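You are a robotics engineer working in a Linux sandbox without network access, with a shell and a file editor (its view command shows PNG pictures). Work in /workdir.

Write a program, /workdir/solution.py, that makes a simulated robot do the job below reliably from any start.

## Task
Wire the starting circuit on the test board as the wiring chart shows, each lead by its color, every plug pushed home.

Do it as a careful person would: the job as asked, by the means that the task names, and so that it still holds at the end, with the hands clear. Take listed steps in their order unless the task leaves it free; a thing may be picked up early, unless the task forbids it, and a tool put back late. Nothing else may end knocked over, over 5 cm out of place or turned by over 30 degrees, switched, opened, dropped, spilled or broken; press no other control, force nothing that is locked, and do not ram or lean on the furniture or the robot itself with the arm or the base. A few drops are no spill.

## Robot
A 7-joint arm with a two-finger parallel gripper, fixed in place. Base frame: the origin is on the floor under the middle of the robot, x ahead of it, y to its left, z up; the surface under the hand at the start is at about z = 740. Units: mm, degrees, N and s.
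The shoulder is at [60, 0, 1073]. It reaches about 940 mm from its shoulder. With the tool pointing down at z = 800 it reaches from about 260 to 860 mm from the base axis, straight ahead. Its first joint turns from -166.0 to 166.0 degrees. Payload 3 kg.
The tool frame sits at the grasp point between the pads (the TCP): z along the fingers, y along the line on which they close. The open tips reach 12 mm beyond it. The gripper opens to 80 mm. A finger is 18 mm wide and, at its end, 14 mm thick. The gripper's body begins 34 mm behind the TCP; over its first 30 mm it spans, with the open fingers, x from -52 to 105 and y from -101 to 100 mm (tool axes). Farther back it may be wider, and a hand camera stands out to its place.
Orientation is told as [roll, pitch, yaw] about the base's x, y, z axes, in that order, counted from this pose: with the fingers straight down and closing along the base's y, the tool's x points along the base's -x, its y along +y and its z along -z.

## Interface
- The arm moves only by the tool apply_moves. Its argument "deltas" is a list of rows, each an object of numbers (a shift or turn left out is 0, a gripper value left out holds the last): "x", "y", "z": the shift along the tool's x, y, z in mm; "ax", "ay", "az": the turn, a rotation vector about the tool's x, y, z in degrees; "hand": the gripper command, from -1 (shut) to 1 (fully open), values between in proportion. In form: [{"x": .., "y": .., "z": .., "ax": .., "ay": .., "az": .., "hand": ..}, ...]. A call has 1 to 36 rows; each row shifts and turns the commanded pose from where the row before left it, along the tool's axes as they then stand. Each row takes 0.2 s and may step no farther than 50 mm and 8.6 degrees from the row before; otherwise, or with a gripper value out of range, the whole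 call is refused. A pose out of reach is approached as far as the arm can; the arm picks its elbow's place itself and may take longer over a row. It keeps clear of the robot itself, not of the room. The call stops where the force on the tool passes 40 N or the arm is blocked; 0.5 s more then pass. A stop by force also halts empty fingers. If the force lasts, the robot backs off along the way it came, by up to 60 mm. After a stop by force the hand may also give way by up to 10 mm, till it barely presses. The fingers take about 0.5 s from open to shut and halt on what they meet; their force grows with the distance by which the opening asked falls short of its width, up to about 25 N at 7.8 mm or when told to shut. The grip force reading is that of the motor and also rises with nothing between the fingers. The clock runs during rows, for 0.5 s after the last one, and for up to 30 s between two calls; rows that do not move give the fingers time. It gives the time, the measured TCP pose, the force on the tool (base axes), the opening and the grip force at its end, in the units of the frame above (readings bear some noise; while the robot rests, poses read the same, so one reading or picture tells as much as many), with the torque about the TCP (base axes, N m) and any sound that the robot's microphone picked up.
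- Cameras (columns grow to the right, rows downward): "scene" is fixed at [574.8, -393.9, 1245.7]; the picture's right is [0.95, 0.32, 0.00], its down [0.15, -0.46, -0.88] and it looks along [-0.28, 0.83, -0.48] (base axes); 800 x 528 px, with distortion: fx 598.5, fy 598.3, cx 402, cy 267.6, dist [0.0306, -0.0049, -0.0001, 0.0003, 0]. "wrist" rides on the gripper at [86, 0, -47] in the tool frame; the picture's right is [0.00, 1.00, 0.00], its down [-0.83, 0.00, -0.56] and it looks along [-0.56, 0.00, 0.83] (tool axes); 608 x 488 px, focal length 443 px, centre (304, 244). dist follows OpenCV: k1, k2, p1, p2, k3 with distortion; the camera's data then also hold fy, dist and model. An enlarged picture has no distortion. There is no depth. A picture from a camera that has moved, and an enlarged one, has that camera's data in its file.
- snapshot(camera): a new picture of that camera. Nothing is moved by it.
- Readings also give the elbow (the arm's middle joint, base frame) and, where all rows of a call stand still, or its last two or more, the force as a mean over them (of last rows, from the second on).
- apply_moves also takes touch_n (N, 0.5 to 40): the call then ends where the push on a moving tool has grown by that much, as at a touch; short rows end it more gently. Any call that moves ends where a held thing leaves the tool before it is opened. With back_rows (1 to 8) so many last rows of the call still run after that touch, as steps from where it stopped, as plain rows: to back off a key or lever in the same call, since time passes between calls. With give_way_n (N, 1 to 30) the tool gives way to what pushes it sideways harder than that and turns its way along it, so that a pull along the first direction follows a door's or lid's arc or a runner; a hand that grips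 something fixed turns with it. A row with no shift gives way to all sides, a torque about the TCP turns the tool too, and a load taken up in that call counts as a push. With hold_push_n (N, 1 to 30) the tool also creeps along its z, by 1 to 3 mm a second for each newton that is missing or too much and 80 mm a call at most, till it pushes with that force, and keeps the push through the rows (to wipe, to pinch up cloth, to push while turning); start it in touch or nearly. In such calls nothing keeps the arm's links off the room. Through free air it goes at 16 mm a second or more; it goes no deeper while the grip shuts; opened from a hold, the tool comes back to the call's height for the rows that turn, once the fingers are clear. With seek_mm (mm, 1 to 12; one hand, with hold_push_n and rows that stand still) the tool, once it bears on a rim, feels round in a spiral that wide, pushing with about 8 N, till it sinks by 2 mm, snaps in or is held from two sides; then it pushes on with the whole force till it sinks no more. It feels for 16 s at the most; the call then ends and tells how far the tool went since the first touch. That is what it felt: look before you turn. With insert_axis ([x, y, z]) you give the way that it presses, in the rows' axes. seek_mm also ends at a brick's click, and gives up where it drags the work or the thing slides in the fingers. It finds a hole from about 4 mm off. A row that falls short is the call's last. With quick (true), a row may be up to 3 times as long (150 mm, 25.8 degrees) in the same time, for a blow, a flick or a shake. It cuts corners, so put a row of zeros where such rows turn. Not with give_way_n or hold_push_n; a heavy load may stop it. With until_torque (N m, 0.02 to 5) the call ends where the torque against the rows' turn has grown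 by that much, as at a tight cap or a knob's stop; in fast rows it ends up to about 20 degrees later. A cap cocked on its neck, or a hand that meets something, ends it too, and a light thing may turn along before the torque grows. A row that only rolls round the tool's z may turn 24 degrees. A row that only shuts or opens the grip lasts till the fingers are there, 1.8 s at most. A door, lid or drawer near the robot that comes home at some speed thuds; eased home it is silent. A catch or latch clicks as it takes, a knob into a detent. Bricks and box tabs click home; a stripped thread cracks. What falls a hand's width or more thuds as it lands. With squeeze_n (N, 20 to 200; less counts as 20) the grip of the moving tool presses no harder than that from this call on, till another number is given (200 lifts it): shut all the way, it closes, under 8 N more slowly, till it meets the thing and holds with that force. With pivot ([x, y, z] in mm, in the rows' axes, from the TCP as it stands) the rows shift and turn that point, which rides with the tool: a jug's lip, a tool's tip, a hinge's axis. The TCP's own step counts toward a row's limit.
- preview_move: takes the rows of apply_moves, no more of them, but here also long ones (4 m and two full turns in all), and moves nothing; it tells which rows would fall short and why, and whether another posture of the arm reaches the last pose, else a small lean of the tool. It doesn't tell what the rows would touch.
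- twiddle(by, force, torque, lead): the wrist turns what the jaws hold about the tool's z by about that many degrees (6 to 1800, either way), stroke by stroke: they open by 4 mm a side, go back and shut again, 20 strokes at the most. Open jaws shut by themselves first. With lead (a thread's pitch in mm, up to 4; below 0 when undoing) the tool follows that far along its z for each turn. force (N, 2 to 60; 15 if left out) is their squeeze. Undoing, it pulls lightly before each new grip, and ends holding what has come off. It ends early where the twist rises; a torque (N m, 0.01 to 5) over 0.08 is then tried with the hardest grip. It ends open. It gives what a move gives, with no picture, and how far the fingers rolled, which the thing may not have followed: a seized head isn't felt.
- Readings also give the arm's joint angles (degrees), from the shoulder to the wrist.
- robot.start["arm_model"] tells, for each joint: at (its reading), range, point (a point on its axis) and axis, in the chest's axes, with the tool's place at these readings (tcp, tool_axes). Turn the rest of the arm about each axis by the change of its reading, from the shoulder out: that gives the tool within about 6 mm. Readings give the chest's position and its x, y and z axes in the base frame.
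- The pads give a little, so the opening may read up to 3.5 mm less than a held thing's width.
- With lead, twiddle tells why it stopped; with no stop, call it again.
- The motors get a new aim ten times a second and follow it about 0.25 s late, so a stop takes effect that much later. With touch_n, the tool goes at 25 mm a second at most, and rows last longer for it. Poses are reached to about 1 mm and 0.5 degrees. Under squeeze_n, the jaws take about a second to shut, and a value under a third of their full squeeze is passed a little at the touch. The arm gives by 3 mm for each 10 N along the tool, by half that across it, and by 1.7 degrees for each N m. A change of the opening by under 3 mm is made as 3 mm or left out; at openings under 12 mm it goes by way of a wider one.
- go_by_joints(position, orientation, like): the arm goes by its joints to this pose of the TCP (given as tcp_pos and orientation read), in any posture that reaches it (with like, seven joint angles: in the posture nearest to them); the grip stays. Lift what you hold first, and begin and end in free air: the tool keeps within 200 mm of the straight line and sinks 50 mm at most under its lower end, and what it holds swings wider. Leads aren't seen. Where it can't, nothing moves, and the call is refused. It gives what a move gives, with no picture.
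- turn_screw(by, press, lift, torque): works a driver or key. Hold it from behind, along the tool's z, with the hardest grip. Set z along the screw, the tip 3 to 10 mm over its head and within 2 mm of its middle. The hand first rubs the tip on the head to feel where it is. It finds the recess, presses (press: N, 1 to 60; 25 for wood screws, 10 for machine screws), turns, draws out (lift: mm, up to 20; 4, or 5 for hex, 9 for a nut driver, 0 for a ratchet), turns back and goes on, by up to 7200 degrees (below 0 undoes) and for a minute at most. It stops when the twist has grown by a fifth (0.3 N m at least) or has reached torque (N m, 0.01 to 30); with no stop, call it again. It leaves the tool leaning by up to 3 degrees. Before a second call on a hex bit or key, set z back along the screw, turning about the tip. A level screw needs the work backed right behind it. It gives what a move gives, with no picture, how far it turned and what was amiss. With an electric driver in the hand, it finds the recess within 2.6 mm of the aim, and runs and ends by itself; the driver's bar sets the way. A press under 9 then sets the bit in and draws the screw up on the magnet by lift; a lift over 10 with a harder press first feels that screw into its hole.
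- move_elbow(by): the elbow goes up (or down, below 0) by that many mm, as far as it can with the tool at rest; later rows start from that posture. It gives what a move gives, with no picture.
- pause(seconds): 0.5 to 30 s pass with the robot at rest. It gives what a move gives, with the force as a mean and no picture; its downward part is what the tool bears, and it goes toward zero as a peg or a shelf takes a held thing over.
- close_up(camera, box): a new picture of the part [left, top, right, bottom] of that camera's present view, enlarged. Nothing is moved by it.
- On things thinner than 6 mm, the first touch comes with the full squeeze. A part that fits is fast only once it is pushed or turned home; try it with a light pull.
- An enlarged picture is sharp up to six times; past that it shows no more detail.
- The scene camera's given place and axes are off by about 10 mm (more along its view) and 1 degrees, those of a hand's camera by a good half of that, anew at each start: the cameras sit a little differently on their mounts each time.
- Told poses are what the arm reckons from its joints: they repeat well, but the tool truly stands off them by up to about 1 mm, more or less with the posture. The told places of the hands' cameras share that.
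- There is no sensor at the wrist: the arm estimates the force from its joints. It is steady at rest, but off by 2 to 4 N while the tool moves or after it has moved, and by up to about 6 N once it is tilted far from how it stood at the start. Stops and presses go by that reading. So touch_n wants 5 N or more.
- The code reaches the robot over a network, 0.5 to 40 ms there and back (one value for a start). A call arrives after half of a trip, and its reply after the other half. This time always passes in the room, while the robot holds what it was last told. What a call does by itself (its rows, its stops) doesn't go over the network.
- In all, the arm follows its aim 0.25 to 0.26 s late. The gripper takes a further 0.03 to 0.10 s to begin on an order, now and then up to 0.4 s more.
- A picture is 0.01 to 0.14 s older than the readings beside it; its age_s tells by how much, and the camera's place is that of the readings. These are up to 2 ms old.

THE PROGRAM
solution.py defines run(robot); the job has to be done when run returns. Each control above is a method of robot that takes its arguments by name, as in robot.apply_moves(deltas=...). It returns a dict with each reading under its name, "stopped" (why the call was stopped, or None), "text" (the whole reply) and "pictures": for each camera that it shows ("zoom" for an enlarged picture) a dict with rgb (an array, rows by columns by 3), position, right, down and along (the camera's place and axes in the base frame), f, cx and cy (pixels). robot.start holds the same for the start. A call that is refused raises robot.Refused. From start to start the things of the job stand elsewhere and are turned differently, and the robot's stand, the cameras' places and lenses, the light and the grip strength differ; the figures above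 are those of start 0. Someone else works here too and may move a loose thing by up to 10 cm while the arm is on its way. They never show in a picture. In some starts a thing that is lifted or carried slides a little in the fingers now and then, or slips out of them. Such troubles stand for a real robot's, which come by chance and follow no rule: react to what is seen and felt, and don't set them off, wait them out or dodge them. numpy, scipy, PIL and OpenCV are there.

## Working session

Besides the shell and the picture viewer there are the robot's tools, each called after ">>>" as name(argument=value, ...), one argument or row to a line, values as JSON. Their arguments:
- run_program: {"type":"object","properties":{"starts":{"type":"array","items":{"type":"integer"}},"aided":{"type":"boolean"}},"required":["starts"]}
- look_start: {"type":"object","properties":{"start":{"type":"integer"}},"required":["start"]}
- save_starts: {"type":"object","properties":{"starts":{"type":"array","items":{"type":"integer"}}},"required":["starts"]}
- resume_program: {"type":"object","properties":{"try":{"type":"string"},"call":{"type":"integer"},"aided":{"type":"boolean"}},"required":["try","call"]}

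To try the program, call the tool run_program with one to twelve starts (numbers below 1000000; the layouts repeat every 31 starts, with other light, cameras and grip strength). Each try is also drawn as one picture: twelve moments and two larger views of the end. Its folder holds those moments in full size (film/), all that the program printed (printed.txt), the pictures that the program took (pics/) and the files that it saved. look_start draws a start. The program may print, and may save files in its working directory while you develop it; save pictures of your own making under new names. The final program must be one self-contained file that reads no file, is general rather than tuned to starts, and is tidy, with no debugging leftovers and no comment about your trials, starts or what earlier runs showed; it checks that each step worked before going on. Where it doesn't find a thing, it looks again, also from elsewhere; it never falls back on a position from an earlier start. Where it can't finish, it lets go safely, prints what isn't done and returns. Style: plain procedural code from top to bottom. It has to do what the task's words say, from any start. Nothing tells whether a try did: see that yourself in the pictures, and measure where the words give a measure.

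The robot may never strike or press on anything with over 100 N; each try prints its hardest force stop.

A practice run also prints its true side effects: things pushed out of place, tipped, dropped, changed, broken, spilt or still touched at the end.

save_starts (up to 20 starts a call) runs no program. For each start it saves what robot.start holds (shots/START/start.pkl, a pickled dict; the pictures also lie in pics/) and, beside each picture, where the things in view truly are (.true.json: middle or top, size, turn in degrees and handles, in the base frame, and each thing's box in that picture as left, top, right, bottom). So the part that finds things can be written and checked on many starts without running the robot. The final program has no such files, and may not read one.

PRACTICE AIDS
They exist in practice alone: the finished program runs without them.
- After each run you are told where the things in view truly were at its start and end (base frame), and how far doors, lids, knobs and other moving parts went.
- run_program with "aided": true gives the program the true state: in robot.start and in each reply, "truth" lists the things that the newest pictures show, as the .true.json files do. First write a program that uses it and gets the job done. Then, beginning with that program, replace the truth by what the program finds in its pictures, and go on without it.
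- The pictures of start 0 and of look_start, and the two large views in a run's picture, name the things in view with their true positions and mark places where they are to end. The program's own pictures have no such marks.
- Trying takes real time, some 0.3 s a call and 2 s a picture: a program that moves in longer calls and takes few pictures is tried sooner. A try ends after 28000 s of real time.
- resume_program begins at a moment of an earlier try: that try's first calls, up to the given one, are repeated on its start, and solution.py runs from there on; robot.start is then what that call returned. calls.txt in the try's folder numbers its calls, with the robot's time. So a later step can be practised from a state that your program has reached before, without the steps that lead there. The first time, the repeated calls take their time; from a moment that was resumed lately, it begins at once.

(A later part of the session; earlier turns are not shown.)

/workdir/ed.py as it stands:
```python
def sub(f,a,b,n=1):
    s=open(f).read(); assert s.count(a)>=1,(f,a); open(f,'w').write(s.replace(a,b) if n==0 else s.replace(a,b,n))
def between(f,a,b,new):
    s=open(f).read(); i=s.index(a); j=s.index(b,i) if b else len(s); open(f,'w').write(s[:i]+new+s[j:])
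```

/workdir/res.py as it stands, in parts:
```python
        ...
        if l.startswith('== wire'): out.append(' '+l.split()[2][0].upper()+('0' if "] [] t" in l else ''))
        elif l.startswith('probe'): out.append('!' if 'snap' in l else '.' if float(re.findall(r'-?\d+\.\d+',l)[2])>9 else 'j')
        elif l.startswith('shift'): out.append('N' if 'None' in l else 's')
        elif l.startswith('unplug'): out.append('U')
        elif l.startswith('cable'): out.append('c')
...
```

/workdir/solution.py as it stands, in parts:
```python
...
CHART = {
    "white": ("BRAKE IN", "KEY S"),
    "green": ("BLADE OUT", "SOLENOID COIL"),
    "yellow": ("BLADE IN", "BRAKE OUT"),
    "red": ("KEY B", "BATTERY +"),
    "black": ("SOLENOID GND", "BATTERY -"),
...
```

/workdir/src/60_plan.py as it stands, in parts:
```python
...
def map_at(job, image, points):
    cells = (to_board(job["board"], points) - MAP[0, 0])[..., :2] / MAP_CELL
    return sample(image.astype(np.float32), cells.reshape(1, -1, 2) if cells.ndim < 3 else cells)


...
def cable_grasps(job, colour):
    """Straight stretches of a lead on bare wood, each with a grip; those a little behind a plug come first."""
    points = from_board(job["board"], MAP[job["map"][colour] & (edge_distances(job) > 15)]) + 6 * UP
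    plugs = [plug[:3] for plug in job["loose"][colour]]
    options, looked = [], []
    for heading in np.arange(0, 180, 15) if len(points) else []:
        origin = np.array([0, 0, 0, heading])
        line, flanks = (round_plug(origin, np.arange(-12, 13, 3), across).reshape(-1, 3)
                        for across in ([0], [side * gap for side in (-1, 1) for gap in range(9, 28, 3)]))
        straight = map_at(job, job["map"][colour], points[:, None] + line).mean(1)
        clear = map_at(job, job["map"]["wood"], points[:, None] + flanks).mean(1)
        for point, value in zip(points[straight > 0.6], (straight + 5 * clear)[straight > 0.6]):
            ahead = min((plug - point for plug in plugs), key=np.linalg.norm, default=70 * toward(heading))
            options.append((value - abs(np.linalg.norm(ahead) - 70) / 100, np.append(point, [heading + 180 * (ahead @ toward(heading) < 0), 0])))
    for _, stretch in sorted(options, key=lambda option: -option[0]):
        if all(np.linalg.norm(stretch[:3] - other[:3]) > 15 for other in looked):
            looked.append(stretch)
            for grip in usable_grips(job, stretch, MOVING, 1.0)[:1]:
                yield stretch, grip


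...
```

View /workdir/tmp/m1.png

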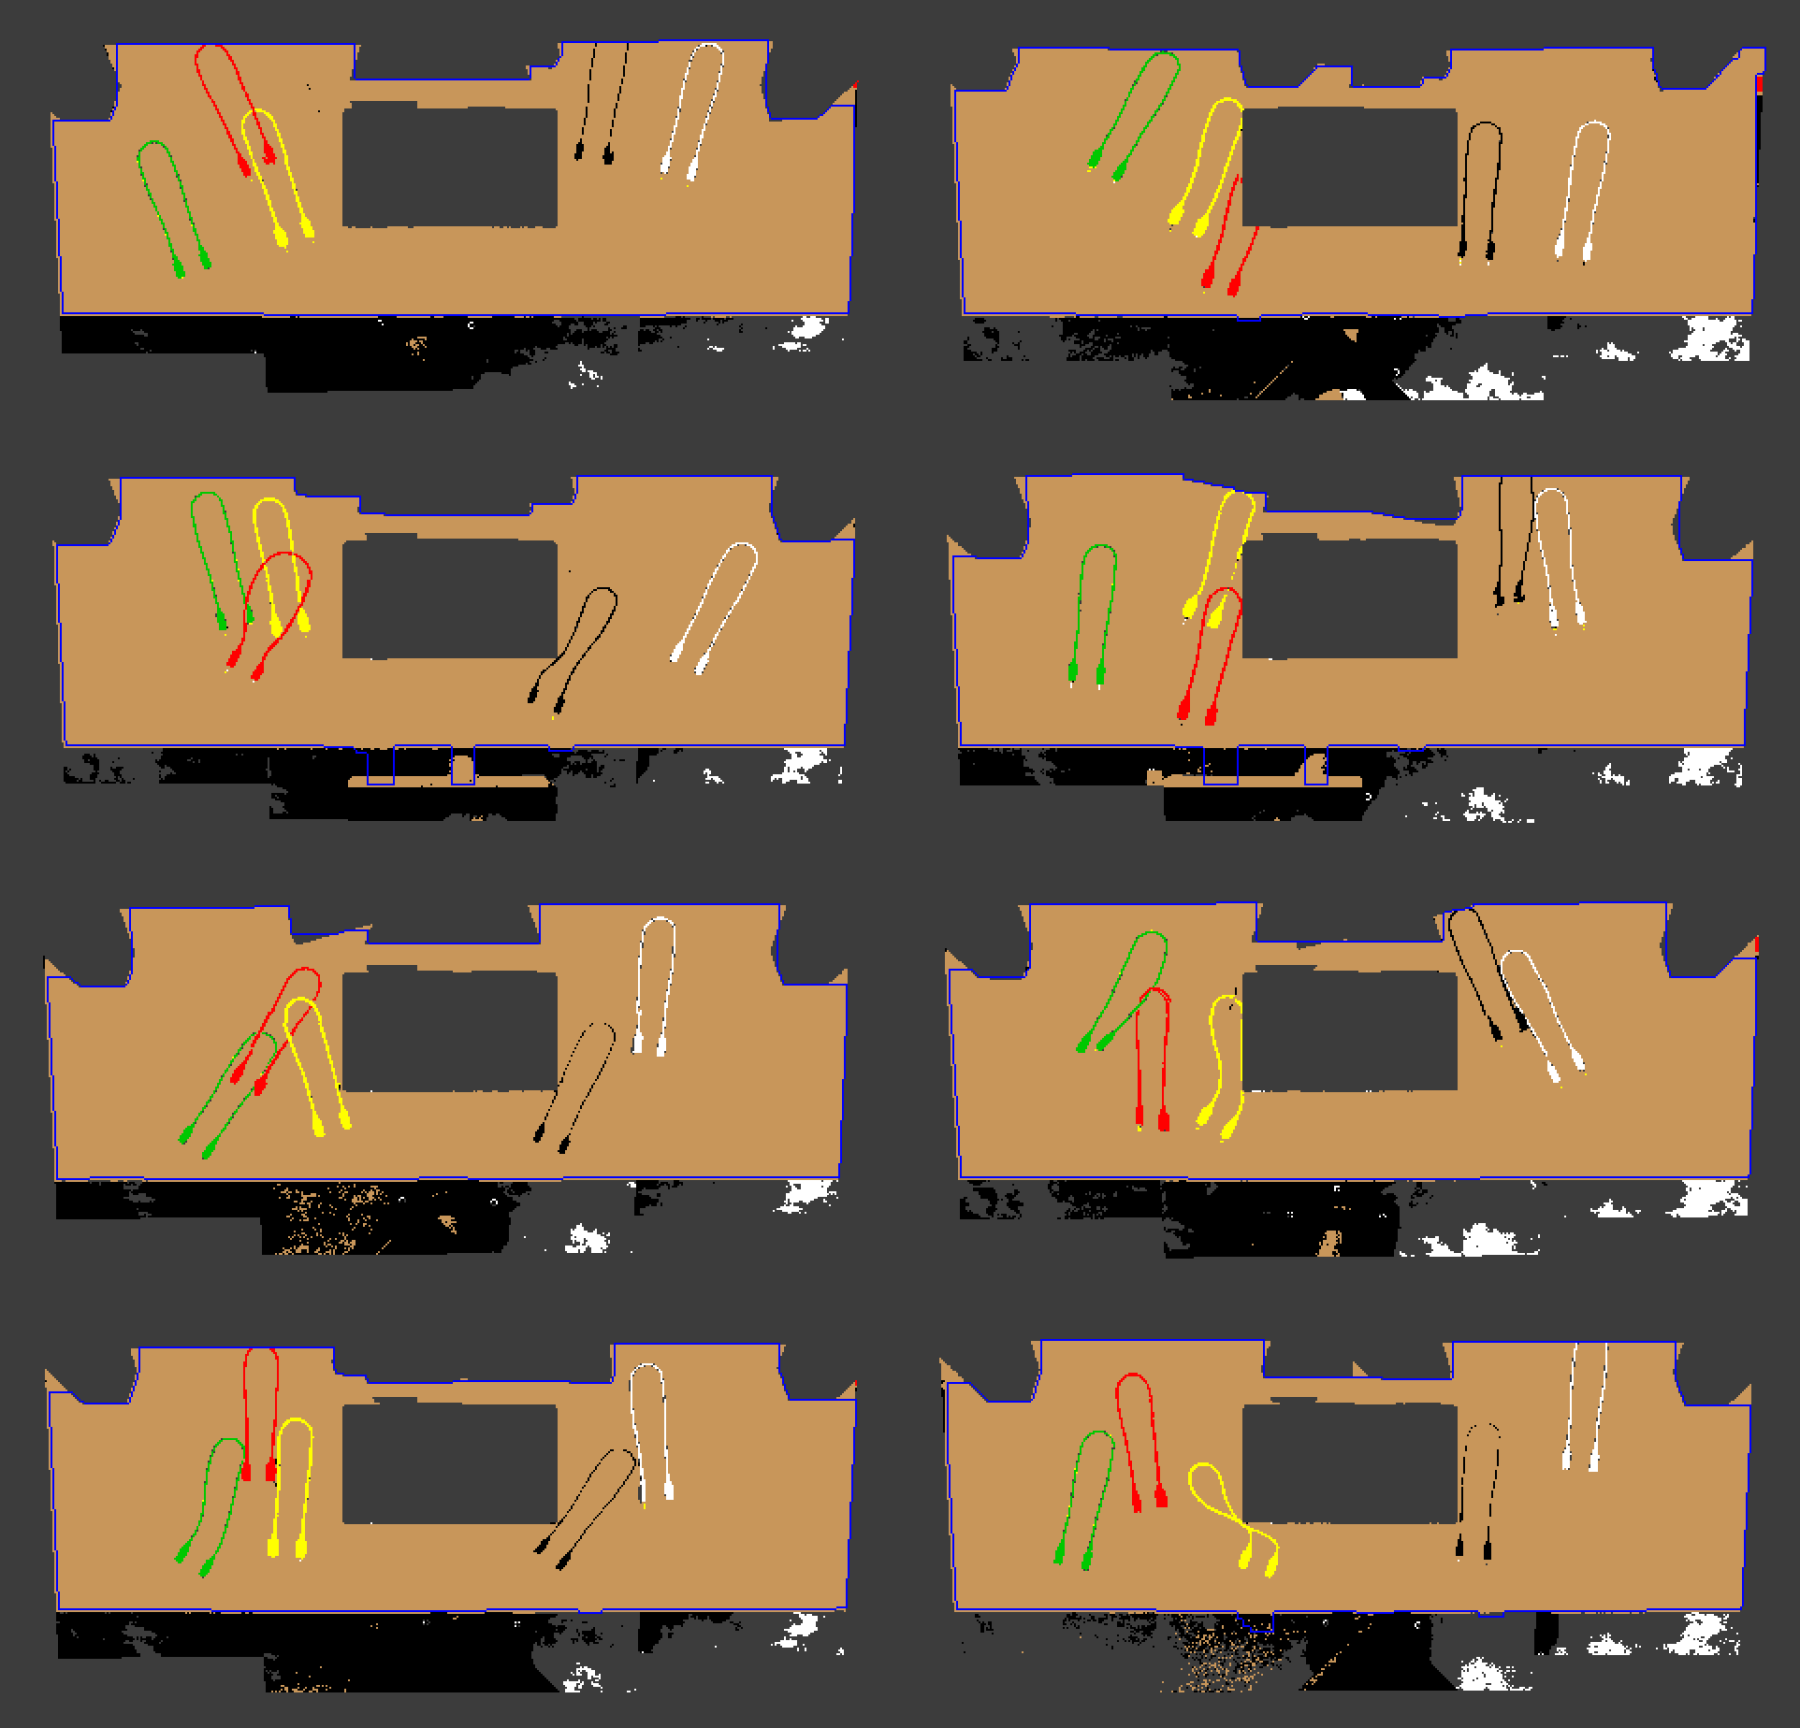

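```bash
cd /workdir && python - <<'P'
from ed import *
sub('src/60_plan.py','''    options, looked = [], []
''','''    cable, options, looked = cv2.dilate(job["map"][colour].astype(np.uint8), np.ones((3, 3))), [], []
''')
sub('src/60_plan.py','map_at(job, job["map"][colour], points[:, None] + line)','map_at(job, cable, points[:, None] + line)')
sub('src/60_plan.py','''        for point, value in zip(points[straight > 0.6], (straight + 5 * clear)[straight > 0.6]):''','''        good = (straight > 0.85) & (clear > 0.75)
        for point, value in zip(points[good], (straight + 5 * clear)[good]):''')
s=open('res.py').read()
s=s.replace("elif l.startswith('unplug')","elif l.startswith('aside'): out.append('A' if 'None' not in l else '[noplace]')\n        elif l.startswith('LIFT') and 'from above' not in seen: out.append('{'+l[5:].replace('SOLENOID ','')+'}')\n        elif l.startswith('CHART'): out.append('[CHART]')\n        elif l.startswith('from above'): seen='from above'\n        elif l.startswith('unplug')").replace("out=[]","out=[]; seen=''")
open('res.py','w').write(s)
P
cat src/*.py > solution.py; python t_7.py
```

```text
[(0, 22), (180, -20), (18, 22)] 0.2080373764038086
[(0, 22), (180, -20), (-18, 22), (18, 22)] 0.22382235527038574
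[495.45923136 -47.53066737 440.        ] [ 225. -120.    6.] -165.0 1.3139421939849854
[216. -90.   6.] -134.87494500549036 (0, 22) 0.18062329292297363
[ 195. -117.    6.] -119.87494500549036 (18, 0) 0.3017873764038086
[ 186. -135.    6.] -119.87494500549036 (18, 22) 0.5789275169372559
[201. -54.   6.] -119.87494500549036 (-18, 0) 0.7191157341003418
```

>>> run_program(
  starts=[6,8,9,10,11,12,13,14],
  aided=true,
)

```text
start 6: the program crashed; ended at 851 s after 749 calls; force stops 0; side effects: sc yellow lead is still touched; sc red lead is still touched; picture: runs/024_start6/film.png
truly, at the start (base frame, mm): red jumper lead middle [461.0, 319.0, 749.0]; red bullet plug middle [362.0, 390.0, 746.0], turned -118.0 degrees; red bullet plug middle [342.0, 351.0, 746.0], turned -118.0 degrees; white jumper lead middle [473.0, -397.0, 743.0]; white bullet plug middle [371.0, -319.0, 746.0], turned -117.0 degrees; white bullet plug middle [351.0, -358.0, 746.0], turned -117.0 degrees; yellow jumper lead middle [537.0, 317.0, 743.0]; yellow bullet plug middle [409.0, 313.0, 746.0], turned -78.0 degrees; yellow bullet plug middle [418.0, 270.0, 746.0], turned -78.0 degrees; green jumper lead middle [549.0, 414.0, 743.0]; green bullet plug middle [421.0, 404.0, 746.0], turned -76.0 degrees; green bullet plug middle [432.0, 362.0, 746.0], turned -76.0 degrees; black jumper lead middle [403.0, -170.0, 743.0]; black bullet plug middle [303.0, -88.0, 746.0], turned -111.0 degrees; black bullet plug middle [287.0, -129.0, 746.0], turned -111.0 degrees; wiring chart middle [730.0, 68.0, 873.0], turned -92.0 degrees
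truly, at the end (base frame, mm): red jumper lead middle [459.0, 317.0, 748.0]; red bullet plug middle [362.0, 388.0, 746.0], turned -123.0 degrees; red bullet plug middle [338.0, 351.0, 748.0], turned -120.0 degrees; white jumper lead middle [478.0, 59.0, 836.0]; white bullet plug middle [416.0, -51.0, 791.0], turned 34.0 degrees; white bullet plug middle [416.0, 131.0, 791.0], turned 129.0 degrees; yellow jumper lead middle [537.0, 317.0, 743.0]; yellow bullet plug middle [409.0, 314.0, 746.0], turned -78.0 degrees; yellow bullet plug middle [418.0, 270.0, 747.0], turned -78.0 degrees; green jumper lead middle [588.0, -98.0, 802.0]; green bullet plug middle [506.0, -14.0, 797.0], turned 56.0 degrees; green bullet plug middle [676.0, -137.0, 751.0], turned -169.0 degrees; black jumper lead middle [405.0, -165.0, 743.0]; black bullet plug middle [303.0, -88.0, 746.0], turned -111.0 degrees; black bullet plug middle [287.0, -129.0, 746.0], turned -110.0 degrees; wiring chart middle [730.0, 68.0, 873.0], turned -92.0 degrees
Traceback (most recent call last):
  File "solution.py", line 1435, in run
    wire(job, colour)
    ~~~~^^^^^^^^^^^^^
  File "solution.py", line 1360, in wire
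    elif not clear_lead(job, colour, [plug for plug, _ in seen]):
             ~~~~~~~~~~^^^^^^^^^^^^^^^^^^^^^^^^^^^^^^^^^^^^^^^^^
  File "solution.py", line 1273, in clear_lead
    lay_aside(job, colour, squared(grip), plug[:3])
    ~~~~~~~~~^^^^^^^^^^^^^^^^^^^^^^^^^^^^^^^^^^^^^^
  File "solution.py", line 1254, in lay_aside
    plan = plan_laying(job, colour, grip, near)
  File "solution.py", line 956, in plan_laying
    cost = (0.3 * np.linalg.norm(spots[:, :3] - near, axis=1) + 6 * np.maximum(110 - map_at(job, edge_distances(job), lines).min(1), 0)
                                                                                     ~~~~~~^^^^^^^^^^^^^^^^^^^^^^^^^^^^^^^^^
  File "solution.py", line 890, in map_at
    return sample(image.astype(np.float32), cells.reshape(1, -1, 2) if cells.ndim < 3 else cells)
  File "solution.py", line 165, in sample
    return cv2.remap(image, pixels, None, cv2.INTER_LINEAR, borderValue=(outside,) * 4)
           ~~~~~~~~~^^^^^^^^^^^^^^^^^^^^^^^^^^^^^^^^^^^^^^^^^^^^^^^^^^^^^^^^^^^^^^^^^^^
cv2.error: OpenCV(4.12.0) /io/opencv/modules/imgproc/src/imgwarp.cpp:1713: error: (-215:Assertion failed) dst.cols < SHRT_MAX && dst.rows < SHRT_MAX && src.cols < SHRT_MAX && src.rows < SHRT_MAX in function 'remap'

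start 8: the program ran to its end; ended at 1486 s after 1507 calls; force stops 0; side effects: none; picture: runs/024_start8/film.png
truly, at the start (base frame, mm): red jumper lead middle [234.0, 595.0, 743.0]; red bullet plug middle [107.0, 582.0, 746.0], turned -77.0 degrees; red bullet plug middle [120.0, 541.0, 746.0], turned -73.0 degrees; white jumper lead middle [705.0, 225.0, 743.0]; white bullet plug middle [594.0, 162.0, 746.0], turned -51.0 degrees; white bullet plug middle [621.0, 128.0, 746.0], turned -51.0 degrees; yellow jumper lead middle [225.0, 523.0, 744.0]; yellow bullet plug middle [145.0, 422.0, 746.0], turned -29.0 degrees; yellow bullet plug middle [185.0, 403.0, 746.0], turned -30.0 degrees; green jumper lead middle [110.0, 576.0, 743.0]; green bullet plug middle [-17.0, 573.0, 746.0], turned -79.0 degrees; green bullet plug middle [-9.0, 530.0, 746.0], turned -79.0 degrees; black jumper lead middle [507.0, 195.0, 743.0]; black bullet plug middle [381.0, 174.0, 746.0], turned -71.0 degrees; black bullet plug middle [396.0, 133.0, 746.0], turned -71.0 degrees
truly, at the end (base frame, mm): red jumper lead middle [257.0, 518.0, 843.0]; red bullet plug middle [353.0, 504.0, 813.0], turned -66.0 degrees; red bullet plug middle [278.0, 452.0, 791.0], turned 155.0 degrees; white jumper lead middle [395.0, 394.0, 803.0]; white bullet plug middle [436.0, 294.0, 791.0], turned -24.0 degrees; white bullet plug middle [307.0, 422.0, 791.0], turned 84.0 degrees; yellow jumper lead middle [467.0, 363.0, 799.0]; yellow bullet plug middle [357.0, 373.0, 791.0], turned -56.0 degrees; yellow bullet plug middle [466.0, 264.0, 791.0], turned -105.0 degrees; green jumper lead middle [374.0, 360.0, 797.0]; green bullet plug middle [387.0, 343.0, 791.0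], turned 145.0 degrees; green bullet plug middle [474.0, 383.0, 797.0], turned 124.0 degrees; black jumper lead middle [276.0, 530.0, 804.0]; black bullet plug middle [383.0, 474.0, 813.0], turned 84.0 degrees; black bullet plug middle [299.0, 544.0, 746.0], turned -8.0 degrees; wiring chart middle [579.0, 649.0, 873.0], turned -28.0 degrees
Empty: ['SOLENOID GND']

start 9: the program ran to its end; ended at 987 s after 983 calls; force stops 0; side effects: none; picture: runs/024_start9/film.png
truly, at the start (base frame, mm): red jumper lead middle [592.0, 256.0, 744.0]; red bullet plug middle [471.0, 277.0, 746.0], turned -90.0 degrees; red bullet plug middle [461.0, 234.0, 746.0], turned -86.0 degrees; white jumper lead middle [662.0, -354.0, 743.0]; white bullet plug middle [539.0, -390.0, 746.0], turned -64.0 degrees; white bullet plug middle [559.0, -429.0, 746.0], turned -64.0 degrees; yellow jumper lead middle [581.0, 133.0, 743.0]; yellow bullet plug middle [472.0, 173.0, 746.0], turned -120.0 degrees; yellow bullet plug middle [450.0, 135.0, 746.0], turned -120.0 degrees; green jumper lead middle [692.0, 287.0, 743.0]; green bullet plug middle [585.0, 369.0, 746.0], turned -120.0 degrees; green bullet plug middle [589.0, 338.0, 746.0], turned -134.0 degrees; black jumper lead middle [727.0, -267.0, 743.0]; black bullet plug middle [603.0, -293.0, 746.0], turned -68.0 degrees; black bullet plug middle [619.0, -334.0, 746.0], turned -68.0 degrees
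truly, at the end (base frame, mm): red jumper lead middle [579.0, -7.0, 846.0]; red bullet plug middle [656.0, 56.0, 812.0], turned -70.0 degrees; red bullet plug middle [566.0, 73.0, 791.0], turned 113.0 degrees; white jumper lead middle [605.0, -48.0, 811.0]; white bullet plug middle [566.0, 31.0, 791.0], turned 119.0 degrees; white bullet plug middle [566.0, -151.0, 791.0], turned -70.0 degrees; yellow jumper lead middle [520.0, -111.0, 800.0]; yellow bullet plug middle [566.0, -39.0, 791.0], turned 85.0 degrees; yellow bullet plug middle [566.0, -193.0, 791.0], turned 50.0 degrees; green jumper lead middle [570.0, -39.0, 818.0]; green bullet plug middle [566.0, -81.0, 791.0], turned 10.0 degrees; green bullet plug middle [656.0, -114.0, 797.0], turned 59.0 degrees; black jumper lead middle [609.0, -61.0, 846.0]; black bullet plug middle [656.0, -156.0, 797.0], turned 159.0 degrees; black bullet plug middle [656.0, 14.0, 812.0], turned -140.0 degrees; wiring chart middle [909.0, -167.0, 873.0], turned -75.0 degrees
Empty: []

start 10: the program ran to its end; ended at 1311 s after 1338 calls; force stops 1, the hardest at 41 N; side effects: none; picture: runs/024_start10/film.png
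truly, at the start (base frame, mm): red jumper lead middle [158.0, 714.0, 743.0]; red bullet plug middle [53.0, 642.0, 746.0], turned -46.0 degrees; red bullet plug middle [83.0, 610.0, 746.0], turned -46.0 degrees; white jumper lead middle [576.0, 251.0, 743.0]; white bullet plug middle [477.0, 170.0, 746.0], turned -41.0 degrees; white bullet plug middle [510.0, 141.0, 746.0], turned -41.0 degrees; yellow jumper lead middle [110.0, 591.0, 743.0]; yellow bullet plug middle [1.0, 524.0, 746.0], turned -48.0 degrees; yellow bullet plug middle [30.0, 491.0, 746.0], turned -48.0 degrees; green jumper lead middle [7.0, 655.0, 743.0]; green bullet plug middle [-112.0, 626.0, 746.0], turned -77.0 degrees; green bullet plug middle [-102.0, 583.0, 746.0], turned -77.0 degrees; black jumper lead middle [427.0, 226.0, 743.0]; black bullet plug middle [300.0, 230.0, 746.0], turned -86.0 degrees; black bullet plug middle [306.0, 188.0, 746.0], turned -82.0 degrees
truly, at the end (base frame, mm): red jumper lead middle [148.0, 540.0, 855.0]; red bullet plug middle [248.0, 539.0, 813.0], turned -104.0 degrees; red bullet plug middle [172.0, 487.0, 791.0], turned 155.0 degrees; white jumper lead middle [234.0, 403.0, 807.0]; white bullet plug middle [330.0, 329.0, 791.0], turned 178.0 degrees; white bullet plug middle [202.0, 458.0, 791.0], turned -173.0 degrees; yellow jumper lead middle [337.0, 328.0, 818.0]; yellow bullet plug middle [360.0, 299.0, 791.0], turned -25.0 degrees; yellow bullet plug middle [251.0, 408.0, 791.0], turned -52.0 degrees; green jumper lead middle [257.0, 405.0, 810.0]; green bullet plug middle [281.0, 378.0, 791.0], turned 54.0 degrees; green bullet plug middle [368.0, 419.0, 797.0], turned 84.0 degrees; black jumper lead middle [301.0, 445.0, 822.0];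 black bullet plug middle [397.0, 389.0, 797.0], turned -140.0 degrees; black bullet plug middle [277.0, 509.0, 813.0], turned -105.0 degrees; wiring chart middle [501.0, 571.0, 873.0], turned -47.0 degrees
Empty: []

start 11: the program ran to its end; ended at 784 s after 856 calls; force stops 0; side effects: none; picture: runs/024_start11/film.png
truly, at the start (base frame, mm): red jumper lead middle [100.0, 705.0, 743.0]; red bullet plug middle [8.0, 617.0, 746.0], turned -36.0 degrees; red bullet plug middle [43.0, 591.0, 746.0], turned -36.0 degrees; white jumper lead middle [654.0, 243.0, 743.0]; white bullet plug middle [543.0, 181.0, 746.0], turned -51.0 degrees; white bullet plug middle [570.0, 147.0, 746.0], turned -51.0 degrees; yellow jumper lead middle [113.0, 512.0, 743.0]; yellow bullet plug middle [68.0, 432.0, 746.0], turned -63.0 degrees; yellow bullet plug middle [87.0, 393.0, 746.0], turned -63.0 degrees; green jumper lead middle [-21.0, 697.0, 743.0]; green bullet plug middle [-138.0, 647.0, 746.0], turned -57.0 degrees; green bullet plug middle [-114.0, 610.0, 746.0], turned -57.0 degrees; black jumper lead middle [432.0, 265.0, 743.0]; black bullet plug middle [320.0, 203.0, 746.0], turned -51.0 degrees; black bullet plug middle [348.0, 169.0, 746.0], turned -51.0 degrees; wiring chart middle [615.0, 580.0, 873.0], turned -44.0 degrees
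truly, at the end (base frame, mm): red jumper lead middle [100.0, 705.0, 743.0]; red bullet plug middle [8.0, 617.0, 746.0], turned -36.0 degrees; red bullet plug middle [43.0, 591.0, 746.0], turned -36.0 degrees; white jumper lead middle [294.0, 436.0, 817.0]; white bullet plug middle [330.0, 329.0, 791.0], turned -19.0 degrees; white bullet plug middle [202.0, 458.0, 791.0], turned 95.0 degrees; yellow jumper lead middle [418.0, 293.0, 784.0]; yellow bullet plug middle [360.0, 299.0, 792.0], turned -16.0 degrees; yellow bullet plug middle [584.0, 232.0, 746.0], turned -76.0 degrees; green jumper lead middle [256.0, 387.0, 814.0]; green bullet plug middle [281.0, 378.0, 791.0], turned 145.0 degrees; green bullet plug middle [368.0, 419.0, 797.0], turned 125.0 degrees; black jumper lead middle [433.0, 263.0, 743.0]; black bullet plug middle [320.0, 203.0, 746.0], turned -51.0 degrees; black bullet plug middle [348.0, 169.0, 746.0], turned -51.0 degrees; wiring chart middle [615.0, 580.0, 873.0], turned -44.0 degrees
Empty: ['KEY B', 'BLADE IN', 'BATTERY +', 'BATTERY -', 'SOLENOID GND']

start 12: the program ran to its end; ended at 1099 s after 1074 calls; force stops 0; side effects: none; picture: runs/024_start12/film.png
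truly, at the start (base frame, mm): red jumper lead middle [466.0, 348.0, 743.0]; red bullet plug middle [372.0, 435.0, 746.0], turned -123.0 degrees; red bullet plug middle [348.0, 398.0, 746.0], turned -123.0 degrees; white jumper lead middle [568.0, -353.0, 743.0]; white bullet plug middle [461.0, -283.0, 746.0], turned -113.0 degrees; white bullet plug middle [444.0, -324.0, 746.0], turned -113.0 degrees; yellow jumper lead middle [374.0, 152.0, 772.0]; yellow bullet plug middle [295.0, 243.0, 746.0], turned -128.0 degrees; yellow bullet plug middle [268.0, 209.0, 746.0], turned -128.0 degrees; green jumper lead middle [358.0, 446.0, 745.0]; green bullet plug middle [291.0, 390.0, 746.0], turned -89.0 degrees; green bullet plug middle [292.0, 346.0, 746.0], turned -89.0 degrees; black jumper lead middle [429.0, -109.0, 743.0]; black bullet plug middle [301.0, -81.0, 746.0], turned -83.0 degrees; black bullet plug middle [307.0, -125.0, 746.0], turned -83.0 degrees; wiring chart middle [749.0, 46.0, 873.0], turned -101.0 degrees
truly, at the end (base frame, mm): red jumper lead middle [417.0, 153.0, 860.0]; red bullet plug middle [506.0, 206.0, 813.0], turned -91.0 degrees; red bullet plug middle [416.0, 223.0, 791.0], turned 110.0 degrees; white jumper lead middle [405.0, 115.0, 803.0]; white bullet plug middle [416.0, -1.0, 791.0], turned 130.0 degrees; white bullet plug middle [416.0, 181.0, 791.0], turned 49.0 degrees; yellow jumper lead middle [379.0, 37.0, 824.0]; yellow bullet plug middle [416.0, 111.0, 791.0], turned -4.0 degrees; yellow bullet plug middle [416.0, -43.0, 791.0], turned -42.0 degrees; green jumper lead middle [414.0, 15.0, 800.0]; green bullet plug middle [416.0, 69.0, 791.0], turned 100.0 degrees; green bullet plug middle [506.0, 36.0, 797.0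], turned 80.0 degrees; black jumper lead middle [472.0, 108.0, 810.0]; black bullet plug middle [506.0, -6.0, 797.0], turned 49.0 degrees; black bullet plug middle [506.0, 164.0, 813.0], turned -139.0 degrees; wiring chart middle [749.0, 46.0, 873.0], turned -101.0 degrees
Empty: []

start 13: the program ran to its end; ended at 1279 s after 1241 calls; force stops 0; side effects: none; picture: runs/024_start13/film.png
truly, at the start (base frame, mm): red jumper lead middle [554.0, 207.0, 743.0]; red bullet plug middle [450.0, 280.0, 746.0], turned -115.0 degrees; red bullet plug middle [431.0, 241.0, 746.0], turned -115.0 degrees; white jumper lead middle [713.0, -332.0, 743.0]; white bullet plug middle [588.0, -305.0, 746.0], turned -92.0 degrees; white bullet plug middle [586.0, -349.0, 746.0], turned -92.0 degrees; yellow jumper lead middle [561.0, 65.0, 769.0]; yellow bullet plug middle [471.0, 138.0, 746.0], turned -121.0 degrees; yellow bullet plug middle [448.0, 101.0, 746.0], turned -121.0 degrees; green jumper lead middle [754.0, 333.0, 743.0]; green bullet plug middle [627.0, 342.0, 746.0], turned -84.0 degrees; green bullet plug middle [632.0, 299.0, 746.0], turned -84.0 degrees; black jumper lead middle [539.0, -253.0, 749.0]; black bullet plug middle [456.0, -169.0, 746.0], turned -125.0 degrees; black bullet plug middle [431.0, -205.0, 746.0], turned -125.0 degrees
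truly, at the end (base frame, mm): red jumper lead middle [577.0, -1.0, 832.0]; red bullet plug middle [656.0, 56.0, 813.0], turned -54.0 degrees; red bullet plug middle [566.0, 73.0, 791.0], turned 110.0 degrees; white jumper lead middle [605.0, -61.0, 803.0]; white bullet plug middle [566.0, -151.0, 791.0], turned 20.0 degrees; white bullet plug middle [566.0, 31.0, 791.0], turned 29.0 degrees; yellow jumper lead middle [635.0, -95.0, 804.0]; yellow bullet plug middle [566.0, -39.0, 791.0], turned -98.0 degrees; yellow bullet plug middle [566.0, -193.0, 791.0], turned -70.0 degrees; green jumper lead middle [605.0, -94.0, 805.0]; green bullet plug middle [566.0, -80.0, 792.0], turned -67.0 degrees; green bullet plug middle [656.0, -114.0, 797.0], turned -14.0 degrees; black jumper lead middle [685.0, -71.0, 804.0]; black bullet plug middle [656.0, -156.0, 797.0], turned -110.0 degrees; black bullet plug middle [656.0, 14.0, 813.0], turned 40.0 degrees; wiring chart middle [921.0, -5.0, 873.0], turned -73.0 degrees
Empty: []

start 14: the program ran to its end; ended at 1348 s after 1370 calls; force stops 0; side effects: none; picture: runs/024_start14/film.png
truly, at the start (base frame, mm): red jumper lead middle [212.0, 709.0, 743.0]; red bullet plug middle [102.0, 646.0, 746.0], turned -53.0 degrees; red bullet plug middle [128.0, 611.0, 746.0], turned -53.0 degrees; white jumper lead middle [635.0, 120.0, 743.0]; white bullet plug middle [513.0, 80.0, 746.0], turned -62.0 degrees; white bullet plug middle [534.0, 41.0, 746.0], turned -62.0 degrees; yellow jumper lead middle [197.0, 553.0, 743.0]; yellow bullet plug middle [78.0, 522.0, 746.0], turned -74.0 degrees; yellow bullet plug middle [90.0, 480.0, 746.0], turned -74.0 degrees; green jumper lead middle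 [169.0, 699.0, 745.0]; green bullet plug middle [41.0, 703.0, 746.0], turned -84.0 degrees; green bullet plug middle [49.0, 662.0, 746.0], turned -75.0 degrees; black jumper lead middle [544.0, 314.0, 743.0]; black bullet plug middle [450.0, 225.0, 746.0], turned -33.0 degrees; black bullet plug middle [487.0, 201.0, 746.0], turned -33.0 degrees
truly, at the end (base frame, mm): red jumper lead middle [287.0, 445.0, 830.0]; red bullet plug middle [242.0, 487.0, 791.0], turned -25.0 degrees; red bullet plug middle [318.0, 539.0, 813.0], turned -135.0 degrees; white jumper lead middle [369.0, 427.0, 807.0]; white bullet plug middle [401.0, 329.0, 791.0], turned -25.0 degrees; white bullet plug middle [272.0, 458.0, 791.0], turned 2.0 degrees; yellow jumper lead middle [327.0, 338.0, 808.0]; yellow bullet plug middle [322.0, 408.0, 791.0], turned -54.0 degrees; yellow bullet plug middle [431.0, 299.0, 791.0], turned -24.0 degrees; green jumper lead middle [335.0, 401.0, 808.0]; green bullet plug middle [438.0, 419.0, 797.0], turned 135.0 degrees; green bullet plug middle [351.0, 378.0, 791.0], turned -34.0 degrees; black jumper lead middle [369.0, 415.0, 840.0]; black bullet plug middle [348.0, 509.0, 813.0], turned 85.0 degrees; black bullet plug middle [468.0, 389.0, 797.0], turned 88.0 degrees; wiring chart middle [580.0, 642.0, 873.0], turned -60.0 degrees
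Empty: []
```

```bash
cd /workdir; python res.py 024; grep -h -E '^(pressed|from above)' runs/024_start{9,10,12}/log.txt | cut -c1-110 | head -30
```

```text
  6  W! W...j! G! G[lost] G0U[pop][thud]! Gs[F] Gs Gs Gs GU[pop]! Gs G........[F] Gsm Gs[thud] Y ows < SHRT_MAX && src.cols < SHRT_MAX && src.rows < SHRT_MAX in function 'remap'
  8  W...! Wj! G! Gs G...jj G! YA Y! Y! RA R! R! BA B.j! Bh Bs Bs B?[thud] BU[pop]! B.......[lost]j BN BU[pop]! B? BN Empty: ['SOLENOID GND']
  9  W! W! GA G! Gj! YA Y! Y! R! R! BA B! B! Empty: []
 10  W! W........ W......! G! G! Y! Ys Y[F] Ys Ys YU[pop]! Y! R! R! BA B........A B! B! Empty: []
 11  W.j! Wjj W! G! Gs[F] G! YA Y! Y0U Y0U Y0U Y0U Y0U Y0U Y0U Y0U Y0U Y0U R0cccc B0cccc Empty: ['KEY B', 'BLADE IN', 'BATTERY +', 'BATTERY -', 'SOLENOID GND']
 12  W.! Ws W! G! GN GU[pop]! G! YA Y! Y.! R! R! BA B! B.j! Empty: []
 13  WA[F] W! W! GA G! Gs G!{BLADE OUT 1.33} YA Yj! Y! R! R........ R.! BA BA B..j! B! Empty: []
 14  W.j! Wjj Wjj W! G..j! G.j! Y.j! Ys Y.! RA R.jjA R! Rs Rj! BA B! Bjj B! Empty: []
from above KEY B 290.0 15.15
pressed KEY B -4 -0.3 [1.9, 1.6, -7.1] 11.6
from above BRAKE OUT 320.0 15.22
pressed BRAKE OUT -4.5 -0.9 [-1.6, 2.3, 1.8] 11.6
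from above BATTERY + 20.0 15.4
pressed BATTERY + -5 -0.4 [2.0, 3.2, -7.6] 11.6
from above BRAKE IN 290.0 15.15
pressed BRAKE IN -6 -3.0 [-0.5, 1.2, -6.9] 11.6
from above KEY B 290.0 15.15
pressed KEY B 8 0.4 [-3.7, -1.3, 20.8] 11.4
from above BRAKE OUT 320.0 15.22
pressed BRAKE OUT 8 0.3 [-6.1, 4.6, 21.5] 12.9
from above BATTERY + 20.0 15.4
pressed BATTERY + 8 0.9 [-5.6, 0.8, 15.8] 11.6
from above BRAKE IN 290.0 15.15
pressed BRAKE IN 8 3.0 [-3.0, 1.6, 11.5] 11.6
from above SOLENOID GND 40.0 15.22
pressed SOLENOID GND -4 -0.8 [3.1, 1.8, -10.4] 15.8
from above KEY B 110.0 15.15
pressed KEY B -4.5 -1.4 [1.9, -0.1, -9.2] 11.2
from above BATTERY - 30.0 14.81
pressed BATTERY - -5 -0.7 [0.6, 0.3, -8.9] 11.2
from above BATTERY + 30.0 14.81
pressed BATTERY + -6 -2.3 [2.3, -3.9, -9.6] 11.2
from above SOLENOID GND 40.0 15.22
pressed SOLENOID GND 8 0.7 [-3.2, -5.5, 18.5] 15.8
from above KEY B 110.0 15.15
pressed KEY B 8 1.3 [-1.9, -5.7, 15.7] 11.2
from above BATTERY - 30.0 14.81
pressed BATTERY - 8 1.2 [-2.1, -7.5, 15.9] 11.2
```

```bash
cd /workdir && grep -n -B14 -A12 -m1 "== wire yellow \['BLADE IN'\] \[\]" runs/024_start11/log.txt | grep -v -e pic -e plug | cut -c1-220; grep -c . runs/024_start11/calls.txt; grep -i -m5 refus runs/024_start11/calls.txt
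```

```text
423-   mv t=514.4 n=2 [172.1, -112.2, 162.4] sw 42 tilt -36 F [0.7, -1.0, 1.9] w 23.4 [158, 34, -116, 168, 103, 47, -119]  
424-   mv t=515.1 n=2 [172.1, -112.3, 162.4] sw 42 tilt -36 F [0.7, -1.1, 2.0] w 23.4 [158, 34, -116, 168, 103, 47, -119]  
425-   mv t=515.8 n=2 [172.1, -112.3, 162.4] sw 42 tilt -36 F [0.7, -1.1, 1.9] w 23.4 [158, 34, -116, 168, 103, 47, -119]  
426-   mv t=516.6 n=2 [172.1, -112.3, 162.4] sw 42 tilt -36 F [0.7, -1.1, 2.0] w 23.4 [158, 34, -116, 168, 103, 47, -119]  
427-   mv t=517.3 n=2 [172.1, -112.3, 162.4] sw 42 tilt -36 F [0.7, -1.1, 2.0] w 23.4 [158, 34, -116, 168, 103, 47, -119]  
428-   mv t=518.0 n=2 [172.1, -112.3, 162.4] sw 42 tilt -36 F [0.7, -1.1, 2.0] w 23.4 [158, 34, -116, 168, 103, 47, -119]  
429-   mv t=518.8 n=2 [172.1, -112.2, 162.4] sw 42 tilt -36 F [0.7, -1.0, 2.0] w 23.4 [158, 34, -116, 168, 103, 47, -119]  
430-   mv t=519.5 n=2 [172.1, -112.3, 162.4] sw 42 tilt -36 F [0.7, -1.1, 2.0] w 23.4 [158, 34, -116, 168, 103, 47, -119]  
431-   mv t=520.2 n=2 [172.1, -112.3, 162.4] sw 42 tilt -36 F [0.7, -1.0, 1.9] w 23.4 [158, 34, -116, 168, 103, 47, -119]  
432-   mv t=521.0 n=2 [172.1, -112.3, 162.4] sw 42 tilt -36 F [0.7, -1.1, 2.0] w 23.4 [158, 34, -116, 168, 103, 47, -119]  
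433-   mv t=521.7 n=2 [172.1, -112.3, 162.4] sw 42 tilt -36 F [0.7, -1.1, 1.9] w 23.4 [158, 34, -116, 168, 103, 47, -119]  
434-   mv t=522.5 n=2 [172.1, -112.3, 162.4] sw 42 tilt -36 F [0.8, -1.1, 1.9] w 23.4 [158, 34, -116, 168, 103, 47, -119]  
435-   mv t=523.2 n=2 [172.1, -112.3, 162.4] sw 42 tilt -36 F [0.7, -1.1, 1.9] w 23.4 [158, 34, -116, 168, 103, 47, -119]  
436-   mv t=523.9 n=2 [172.1, -112.3, 162.4] sw 42 tilt -36 F [0.7, -1.1, 1.9] w 23.4 [158, 34, -116, 168, 103, 47, -119]  
437:== wire yellow ['BLADE IN'] [] t 523.9
439-   mv t=524.6 n=2 [172.1, -112.3, 162.4] sw 42 tilt -36 F [0.8, -1.1, 1.9] w 23.4 [158, 34, -116, 168, 103, 47, -119]  
440-   mv t=525.4 n=1 [172.1, -112.3, 162.4] sw 42 tilt -36 F [0.7, -1.1, 2.0] w 23.4 [158, 34, -116, 168, 103, 47, -119]  
441-   mv t=526.1 n=6 [172.1, -112.3, 162.4] sw 42 tilt -36 F [0.7, -1.1, 1.9] w 23.4 [158, 34, -116, 168, 103, 47, -119]  
442-   mv t=526.9 n=3 [172.1, -112.3, 162.4] sw 42 tilt -36 F [0.7, -1.1, 1.9] w 23.4 [158, 34, -116, 168, 103, 47, -119]  
443-   mv t=527.6 n=2 [172.1, -112.3, 162.4] sw 42 tilt -36 F [0.7, -1.1, 1.9] w 23.4 [158, 34, -116, 168, 103, 47, -119]  
444-   mv t=528.3 n=2 [172.1, -112.3, 162.4] sw 42 tilt -36 F [0.7, -1.1, 1.9] w 23.4 [158, 34, -116, 168, 103, 47, -119]  
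445-   mv t=529.1 n=2 [172.1, -112.3, 162.4] sw 42 tilt -36 F [0.7, -1.1, 1.9] w 23.4 [158, 34, -116, 168, 103, 47, -119]  
446-   mv t=529.8 n=2 [172.1, -112.3, 162.4] sw 42 tilt -36 F [0.7, -1.1, 2.0] w 23.4 [158, 34, -116, 168, 103, 47, -119]  
447-   mv t=530.5 n=2 [172.1, -112.3, 162.4] sw 42 tilt -36 F [0.8, -1.1, 2.0] w 23.4 [158, 34, -116, 168, 103, 47, -119]  
448-   mv t=531.3 n=2 [172.1, -112.2, 162.4] sw 42 tilt -36 F [0.8, -1.1, 1.9] w 23.4 [158, 34, -116, 168, 103, 47, -119]  
449-   mv t=532.0 n=2 [172.1, -112.3, 162.4] sw 42 tilt -36 F [0.8, -1.1, 2.0] w 23.4 [158, 34, -116, 168, 103, 47, -119]  
856
```

```bash
cd /workdir && sed -n 398,421p runs/024_start11/log.txt | grep -v -e pic -e plug | cut -c1-220; python - <<'P'
import pickle,gzip,glob
d='runs/024_start11'
f=sorted(glob.glob(d+'/v*.pkl'))[-1]
D=pickle.loads(gzip.decompress(open(f,'rb').read())); print(D['reading']['text'][:900])
P
```

```text
   mv t=492.7 n=35 [137.4, -52.1, 103.1] sw 36 tilt -41 F [1.0, -0.2, 1.4] w 11.4 [120, 20, -74, 156, 124, 40, -139]  
hold 0.77 [20.05, 0.1, -9.5]
   scene 6 hover BRAKE OUT
   mv t=495.0 n=3 [137.6, -51.7, 80.3] sw 36 tilt -41 F [0.8, -0.1, 5.1] w 11.4 [115, 27, -68, 155, 128, 46, -140]  
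   mv t=495.9 n=1 [136.9, -52.7, 80.2] sw 36 tilt -41 F [0.7, -0.8, 0.9] w 11.4 [115, 26, -68, 155, 128, 46, -139]  
   mv t=497.2 n=4 [137.5, -53.2, 73.7] sw 36 tilt -41 F [0.4, -3.4, 6.6] w 11.4 [113, 28, -66, 155, 129, 47, -140]  
   mv t=498.4 n=3 [137.5, -53.4, 69.9] sw 36 tilt -41 F [0.2, -2.0, 8.0] w 11.4 [113, 29, -65, 155, 129, 48, -140]  
   mv t=499.6 n=3 [137.4, -53.3, 66.4] sw 36 tilt -41 F [-0.9, -2.1, 14.3] w 11.4 [112, 30, -64, 155, 130, 49, -140]  
   mv t=500.7 n=3 [137.3, -53.7, 64.4] sw 36 tilt -42 F [-2.1, -2.1, 21.9] w 11.4 [111, 30, -64, 155, 131, 49, -141] snap 
probe [0.21, -0.56, 0.84] asked 18     snap [-2.1, -2.1, 21.9]
   mv t=501.7 n=2 [137.1, -53.6, 64.6] sw 36 tilt -41 F [-0.5, -1.8, 7.5] w 11.4 [112, 30, -64, 155, 130, 49, -140]  
   mv t=503.0 n=1 [137.2, -53.5, 64.0] sw 36 tilt -41 F [-0.7, -1.2, 0.9] w 23.4 [111, 30, -64, 155, 130, 49, -140]  
   mv t=505.4 n=9 [171.8, -112.9, 142.9] sw 42 tilt -41 F [-0.8, -0.5, -0.1] w 23.4 [154, 25, -115, 168, 112, 46, -133]  
   mv t=506.3 n=4 [172.1, -112.3, 162.4] sw 42 tilt -36 F [0.7, -1.0, 2.0] w 23.4 [158, 34, -116, 168, 103, 47, -119]  
   mv t=507.1 n=2 [172.1, -112.3, 162.4] sw 42 tilt -36 F [0.7, -1.0, 1.9] w 23.4 [158, 34, -116, 168, 103, 47, -119]  
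   mv t=507.8 n=2 [172.1, -112.3, 162.4] sw 42 tilt -36 F [0.7, -1.0, 2.0] w 23.4 [158, 34, -116, 168, 103, 47, -119]  
   mv t=508.5 n=2 [172.1, -112.3, 162.4] sw 42 tilt -36 F [0.7, -1.0, 2.1] w 23.4 [158, 34, -116, 168, 103, 47, -119]  
   mv t=509.3 n=2 [172.1, -112.3, 162.4] sw 42 tilt -36 F [0.7, -1.0, 2.0] w 23.4 [158, 34, -116, 168, 103, 47, -119]  
   mv t=510.0 n=2 [172.1, -112.3, 162.4] sw 42 tilt -36 F [0.7, -1.1, 2.0] w 23.4 [158, 34, -116, 168, 103, 47, -119]  
   mv t=510.7 n=2 [172.1, -112.3, 162.4] sw 42 tilt -36 F [0.7, -1.0, 2.0] w 23.4 [158, 34, -116, 168, 103, 47, -119]  
   mv t=511.4 n=2 [172.1, -112.3, 162.4] sw 42 tilt -36 F [0.7, -1.1, 2.0] w 23.4 [158, 34, -116, 168, 103, 47, -119]  
   mv t=512.2 n=2 [172.1, -112.3, 162.4] sw 42 tilt -36 F [0.8, -1.0, 2.0] w 23.4 [158, 34, -116, 168, 103, 47, -119]  
   mv t=512.9 n=2 [172.1, -112.3, 162.4] sw 42 tilt -36 F [0.7, -1.1, 2.0] w 23.4 [158, 34, -116, 168, 103, 47, -119]  
t: 493.7
tcp_pos: [358.3, 291.0, 843.1]
orientation: [0.3, -41.2, 74.6]
force: [0.8, -0.5, 1.0]
mean force: [0.78, -0.46, 0.97]
moment: [-0.03, 0.15, 0.14]
grip_width: 11.4
grip_force: 29.0
joint angles: [120.3, 20.1, -74.0, 155.8, 123.7, 40.4, -138.6]
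elbow: [62.8, 152.1, 1362.1]
chest position: [-0.0, 0.1, 1072.9]
chest axes: [[1.0, 0.0, 0.0], [0.0, 1.0, 0.0], [0.0, 0.0, 1.0]]
```

```bash
cd /workdir && cat > ins.py <<'P'
# ins.py RUNS... : one line per insertion that was not clean
import glob,sys,re
for r in sys.argv[1:]:
  for d in sorted(glob.glob(f'runs/{r}_start*'),key=lambda d:int(d.split('start')[1])):
    cur=None; rows=[]; close=''
    for l in open(d+'/log.txt'):
        w=l.split()
        if l.startswith('   close'): close='z%s r%s'%(re.findall(r'-?\d+\.\d+',l)[3],w[-1])
        if l.startswith('== wire'): nth=1 if "', '" in l else 2
        if l.startswith('plan'): cur=[d.split('start')[1],nth,' '.join(w[1:-2]).replace('SOLENOID ',''),w[-2],close,'',[]]; rows.append(cur)
        if l.startswith('hold'): cur[5]=w[1]+' '+w[2][1:-1]
        if l.startswith('   scene') and 'hover' in l: cur[5]+=' s'+w[1]
        if l.startswith('probe'):
            v=re.findall(r'-?\d+\.\d+',l); cur[6].append('%.1f/%.1f'%(float(v[0]),14-float(v[2]))+('!' if 'snap' in l else ''))
    for c in rows:
        if len(c[6])!=1 or '!' not in c[6][0]: print(*c[:6],' '.join(c[6]))
P
python ins.py 024
```

```text
6 2 KEY S -50.0 z6.06 r-0.31 0.62 19.1 s2 -0.8/0.6 -2.7/0.6 1.4/0.6 -5.6/6.2 -1.1/14.4!
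6 2 BLADE OUT 100.0 z5.12 r0.16  
6 2 BLADE OUT 100.0 z5.38 r-0.31 0.71 20.19 s6 -0.9/2.9 -3.2/2.3 1.8/2.2 -4.9/2.1 0.9/2.3 -1.5/2.4 -6.7/2.3 -2.2/2.4
8 1 BRAKE IN -70.0 z7.12 r-0.47 0.76 19.96 s1 0.1/1.9 -2.3/0.6 -4.8/0.8 0.9/14.7!
8 2 KEY S -50.0 z6.81 r-8.12 0.69 18.1 s2 -0.2/6.8 -0.3/14.2!
8 2 BLADE OUT 100.0 z5.12 r0.16 0.65 19.49 s4 -0.9/1.1 -1.9/4.5 1.3/-0.3 -2.1/6.7 0.8/8.9
8 1 GND 80.0 z7.44 r-5.16 0.77 20.59 s10 -0.8/1.7 -1.0/8.2 1.0/14.8!
8 2 BATTERY - 40.0 z4.19 r1.72 0.48 22.19 s11 
8 2 BATTERY - 40.0 z8.25 r2.19 0.72 19.87 s13 0.3/-0.5 -1.6/-0.2 -3.0/-0.2 2.8/-0.2 -3.1/1.1 -2.4/2.5 6.4/4.4 -1.6/17.7
9 2 BLADE OUT 100.0 z6.56 r-6.25 0.68 18.05 s4 0.1/7.2 0.5/13.8!
10 2 KEY S -40.0 z8.31 r-12.03 0.66 19.08 s2 -1.0/-0.6 -3.9/3.9 1.9/-0.1 -4.0/4.1 0.8/-0.5 -3.6/4.0 -1.8/-0.4 -7.0/-0.5
10 2 KEY S -40.0 z10.25 r-13.44 0.58 19.69 s3 -0.8/0.6 -3.8/0.8 1.6/0.5 -2.0/0.6 -6.2/0.7 0.5/0.6 3.8/14.4!
10 2 BLADE IN 85.0 z4.5 r0.62  
10 1 GND 40.0 z3.38 r-10.62 0.71 18.52 s11 -1.2/0.1 1.7/-0.1 -3.2/4.0 -0.1/-0.1 -3.5/3.7 -3.5/3.9 -3.5/3.4 -3.8/3.7
11 1 BRAKE IN -65.0 z5.75 r-1.88 0.69 20.26 s1 -1.1/0.9 -2.5/8.8 -0.1/14.4!
11 2 KEY S -40.0 z7.19 r-5.47 0.66 18.39 s2 -1.0/7.2 0.9/10.4
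12 1 BRAKE IN 135.0 z7.0 r-0.78 0.73 20.8 s1 -0.6/0.8 -1.9/14.5!
12 2 BLADE IN 85.0 z6.19 r-1.25 0.75 18.84 s7 -0.7/0.0 -1.8/13.9!
12 2 BATTERY - 40.0 z6.31 r1.56 0.72 17.15 s11 -1.0/-0.4 -3.5/6.7 0.4/14.0!
13 1 BRAKE OUT -70.0 z7.12 r-10.31 0.75 18.94 s6 -2.3/7.3 -0.5/13.8!
13 2 BATTERY + 75.0 z5.94 r0.0 0.75 19.1 s9 -1.2/-0.3 -3.6/0.8 1.2/-0.3 -4.9/3.7 0.6/-0.4 -2.3/-0.5 3.5/-0.3 -4.8/3.9
13 2 BATTERY + 75.0 z7.94 r0.16 0.63 19.66 s10 -0.8/-0.4 -3.1/13.3!
13 1 GND 70.0 z4.12 r5.0 0.74 14.61 s11 
13 1 GND 70.0 z5.44 r6.72 0.77 20.8 s12 0.2/1.3 -2.9/0.1 2.1/10.3 0.7/15.1!
14 1 BRAKE IN -70.0 z6.75 r-1.41 0.72 20.24 s1 -0.3/1.1 -3.2/8.7 0.3/15.3!
14 2 KEY S -45.0 z6.94 r-3.75 0.66 19.07 s2 -2.9/6.6 0.3/10.2
14 2 KEY S -45.0 z7.81 r-1.41 0.71 19.82 s3 -1.6/9.5 0.5/11.4
14 1 COIL 90.0 z5.38 r0.62 0.77 19.68 s5 -1.2/1.5 0.8/0.3 -2.0/7.2 1.2/13.7!
14 2 BLADE OUT 100.0 z5.38 r0.0 0.57 18.6 s6 -0.9/-0.1 -2.8/6.6 1.1/13.5!
14 1 BRAKE OUT -70.0 z6.0 r0.94 0.74 19.36 s7 -0.4/0.2 -3.2/7.4 0.6/14.7!
14 2 BLADE IN 85.0 z5.44 r0.16 0.65 17.84 s8 -0.1/-0.4 -1.6/13.2!
14 1 KEY B 110.0 z5.12 r-1.41 0.74 18.9 s9 -0.4/-0.1 -3.2/7.0 0.3/9.6
14 2 BATTERY + 90.0 z5.69 r-0.78 0.77 19.13 s11 -0.2/9.9 0.2/13.9!
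14 2 BATTERY - 40.0 z6.69 r-4.69 0.73 16.97 s13 -1.6/6.7 -0.2/9.8
```

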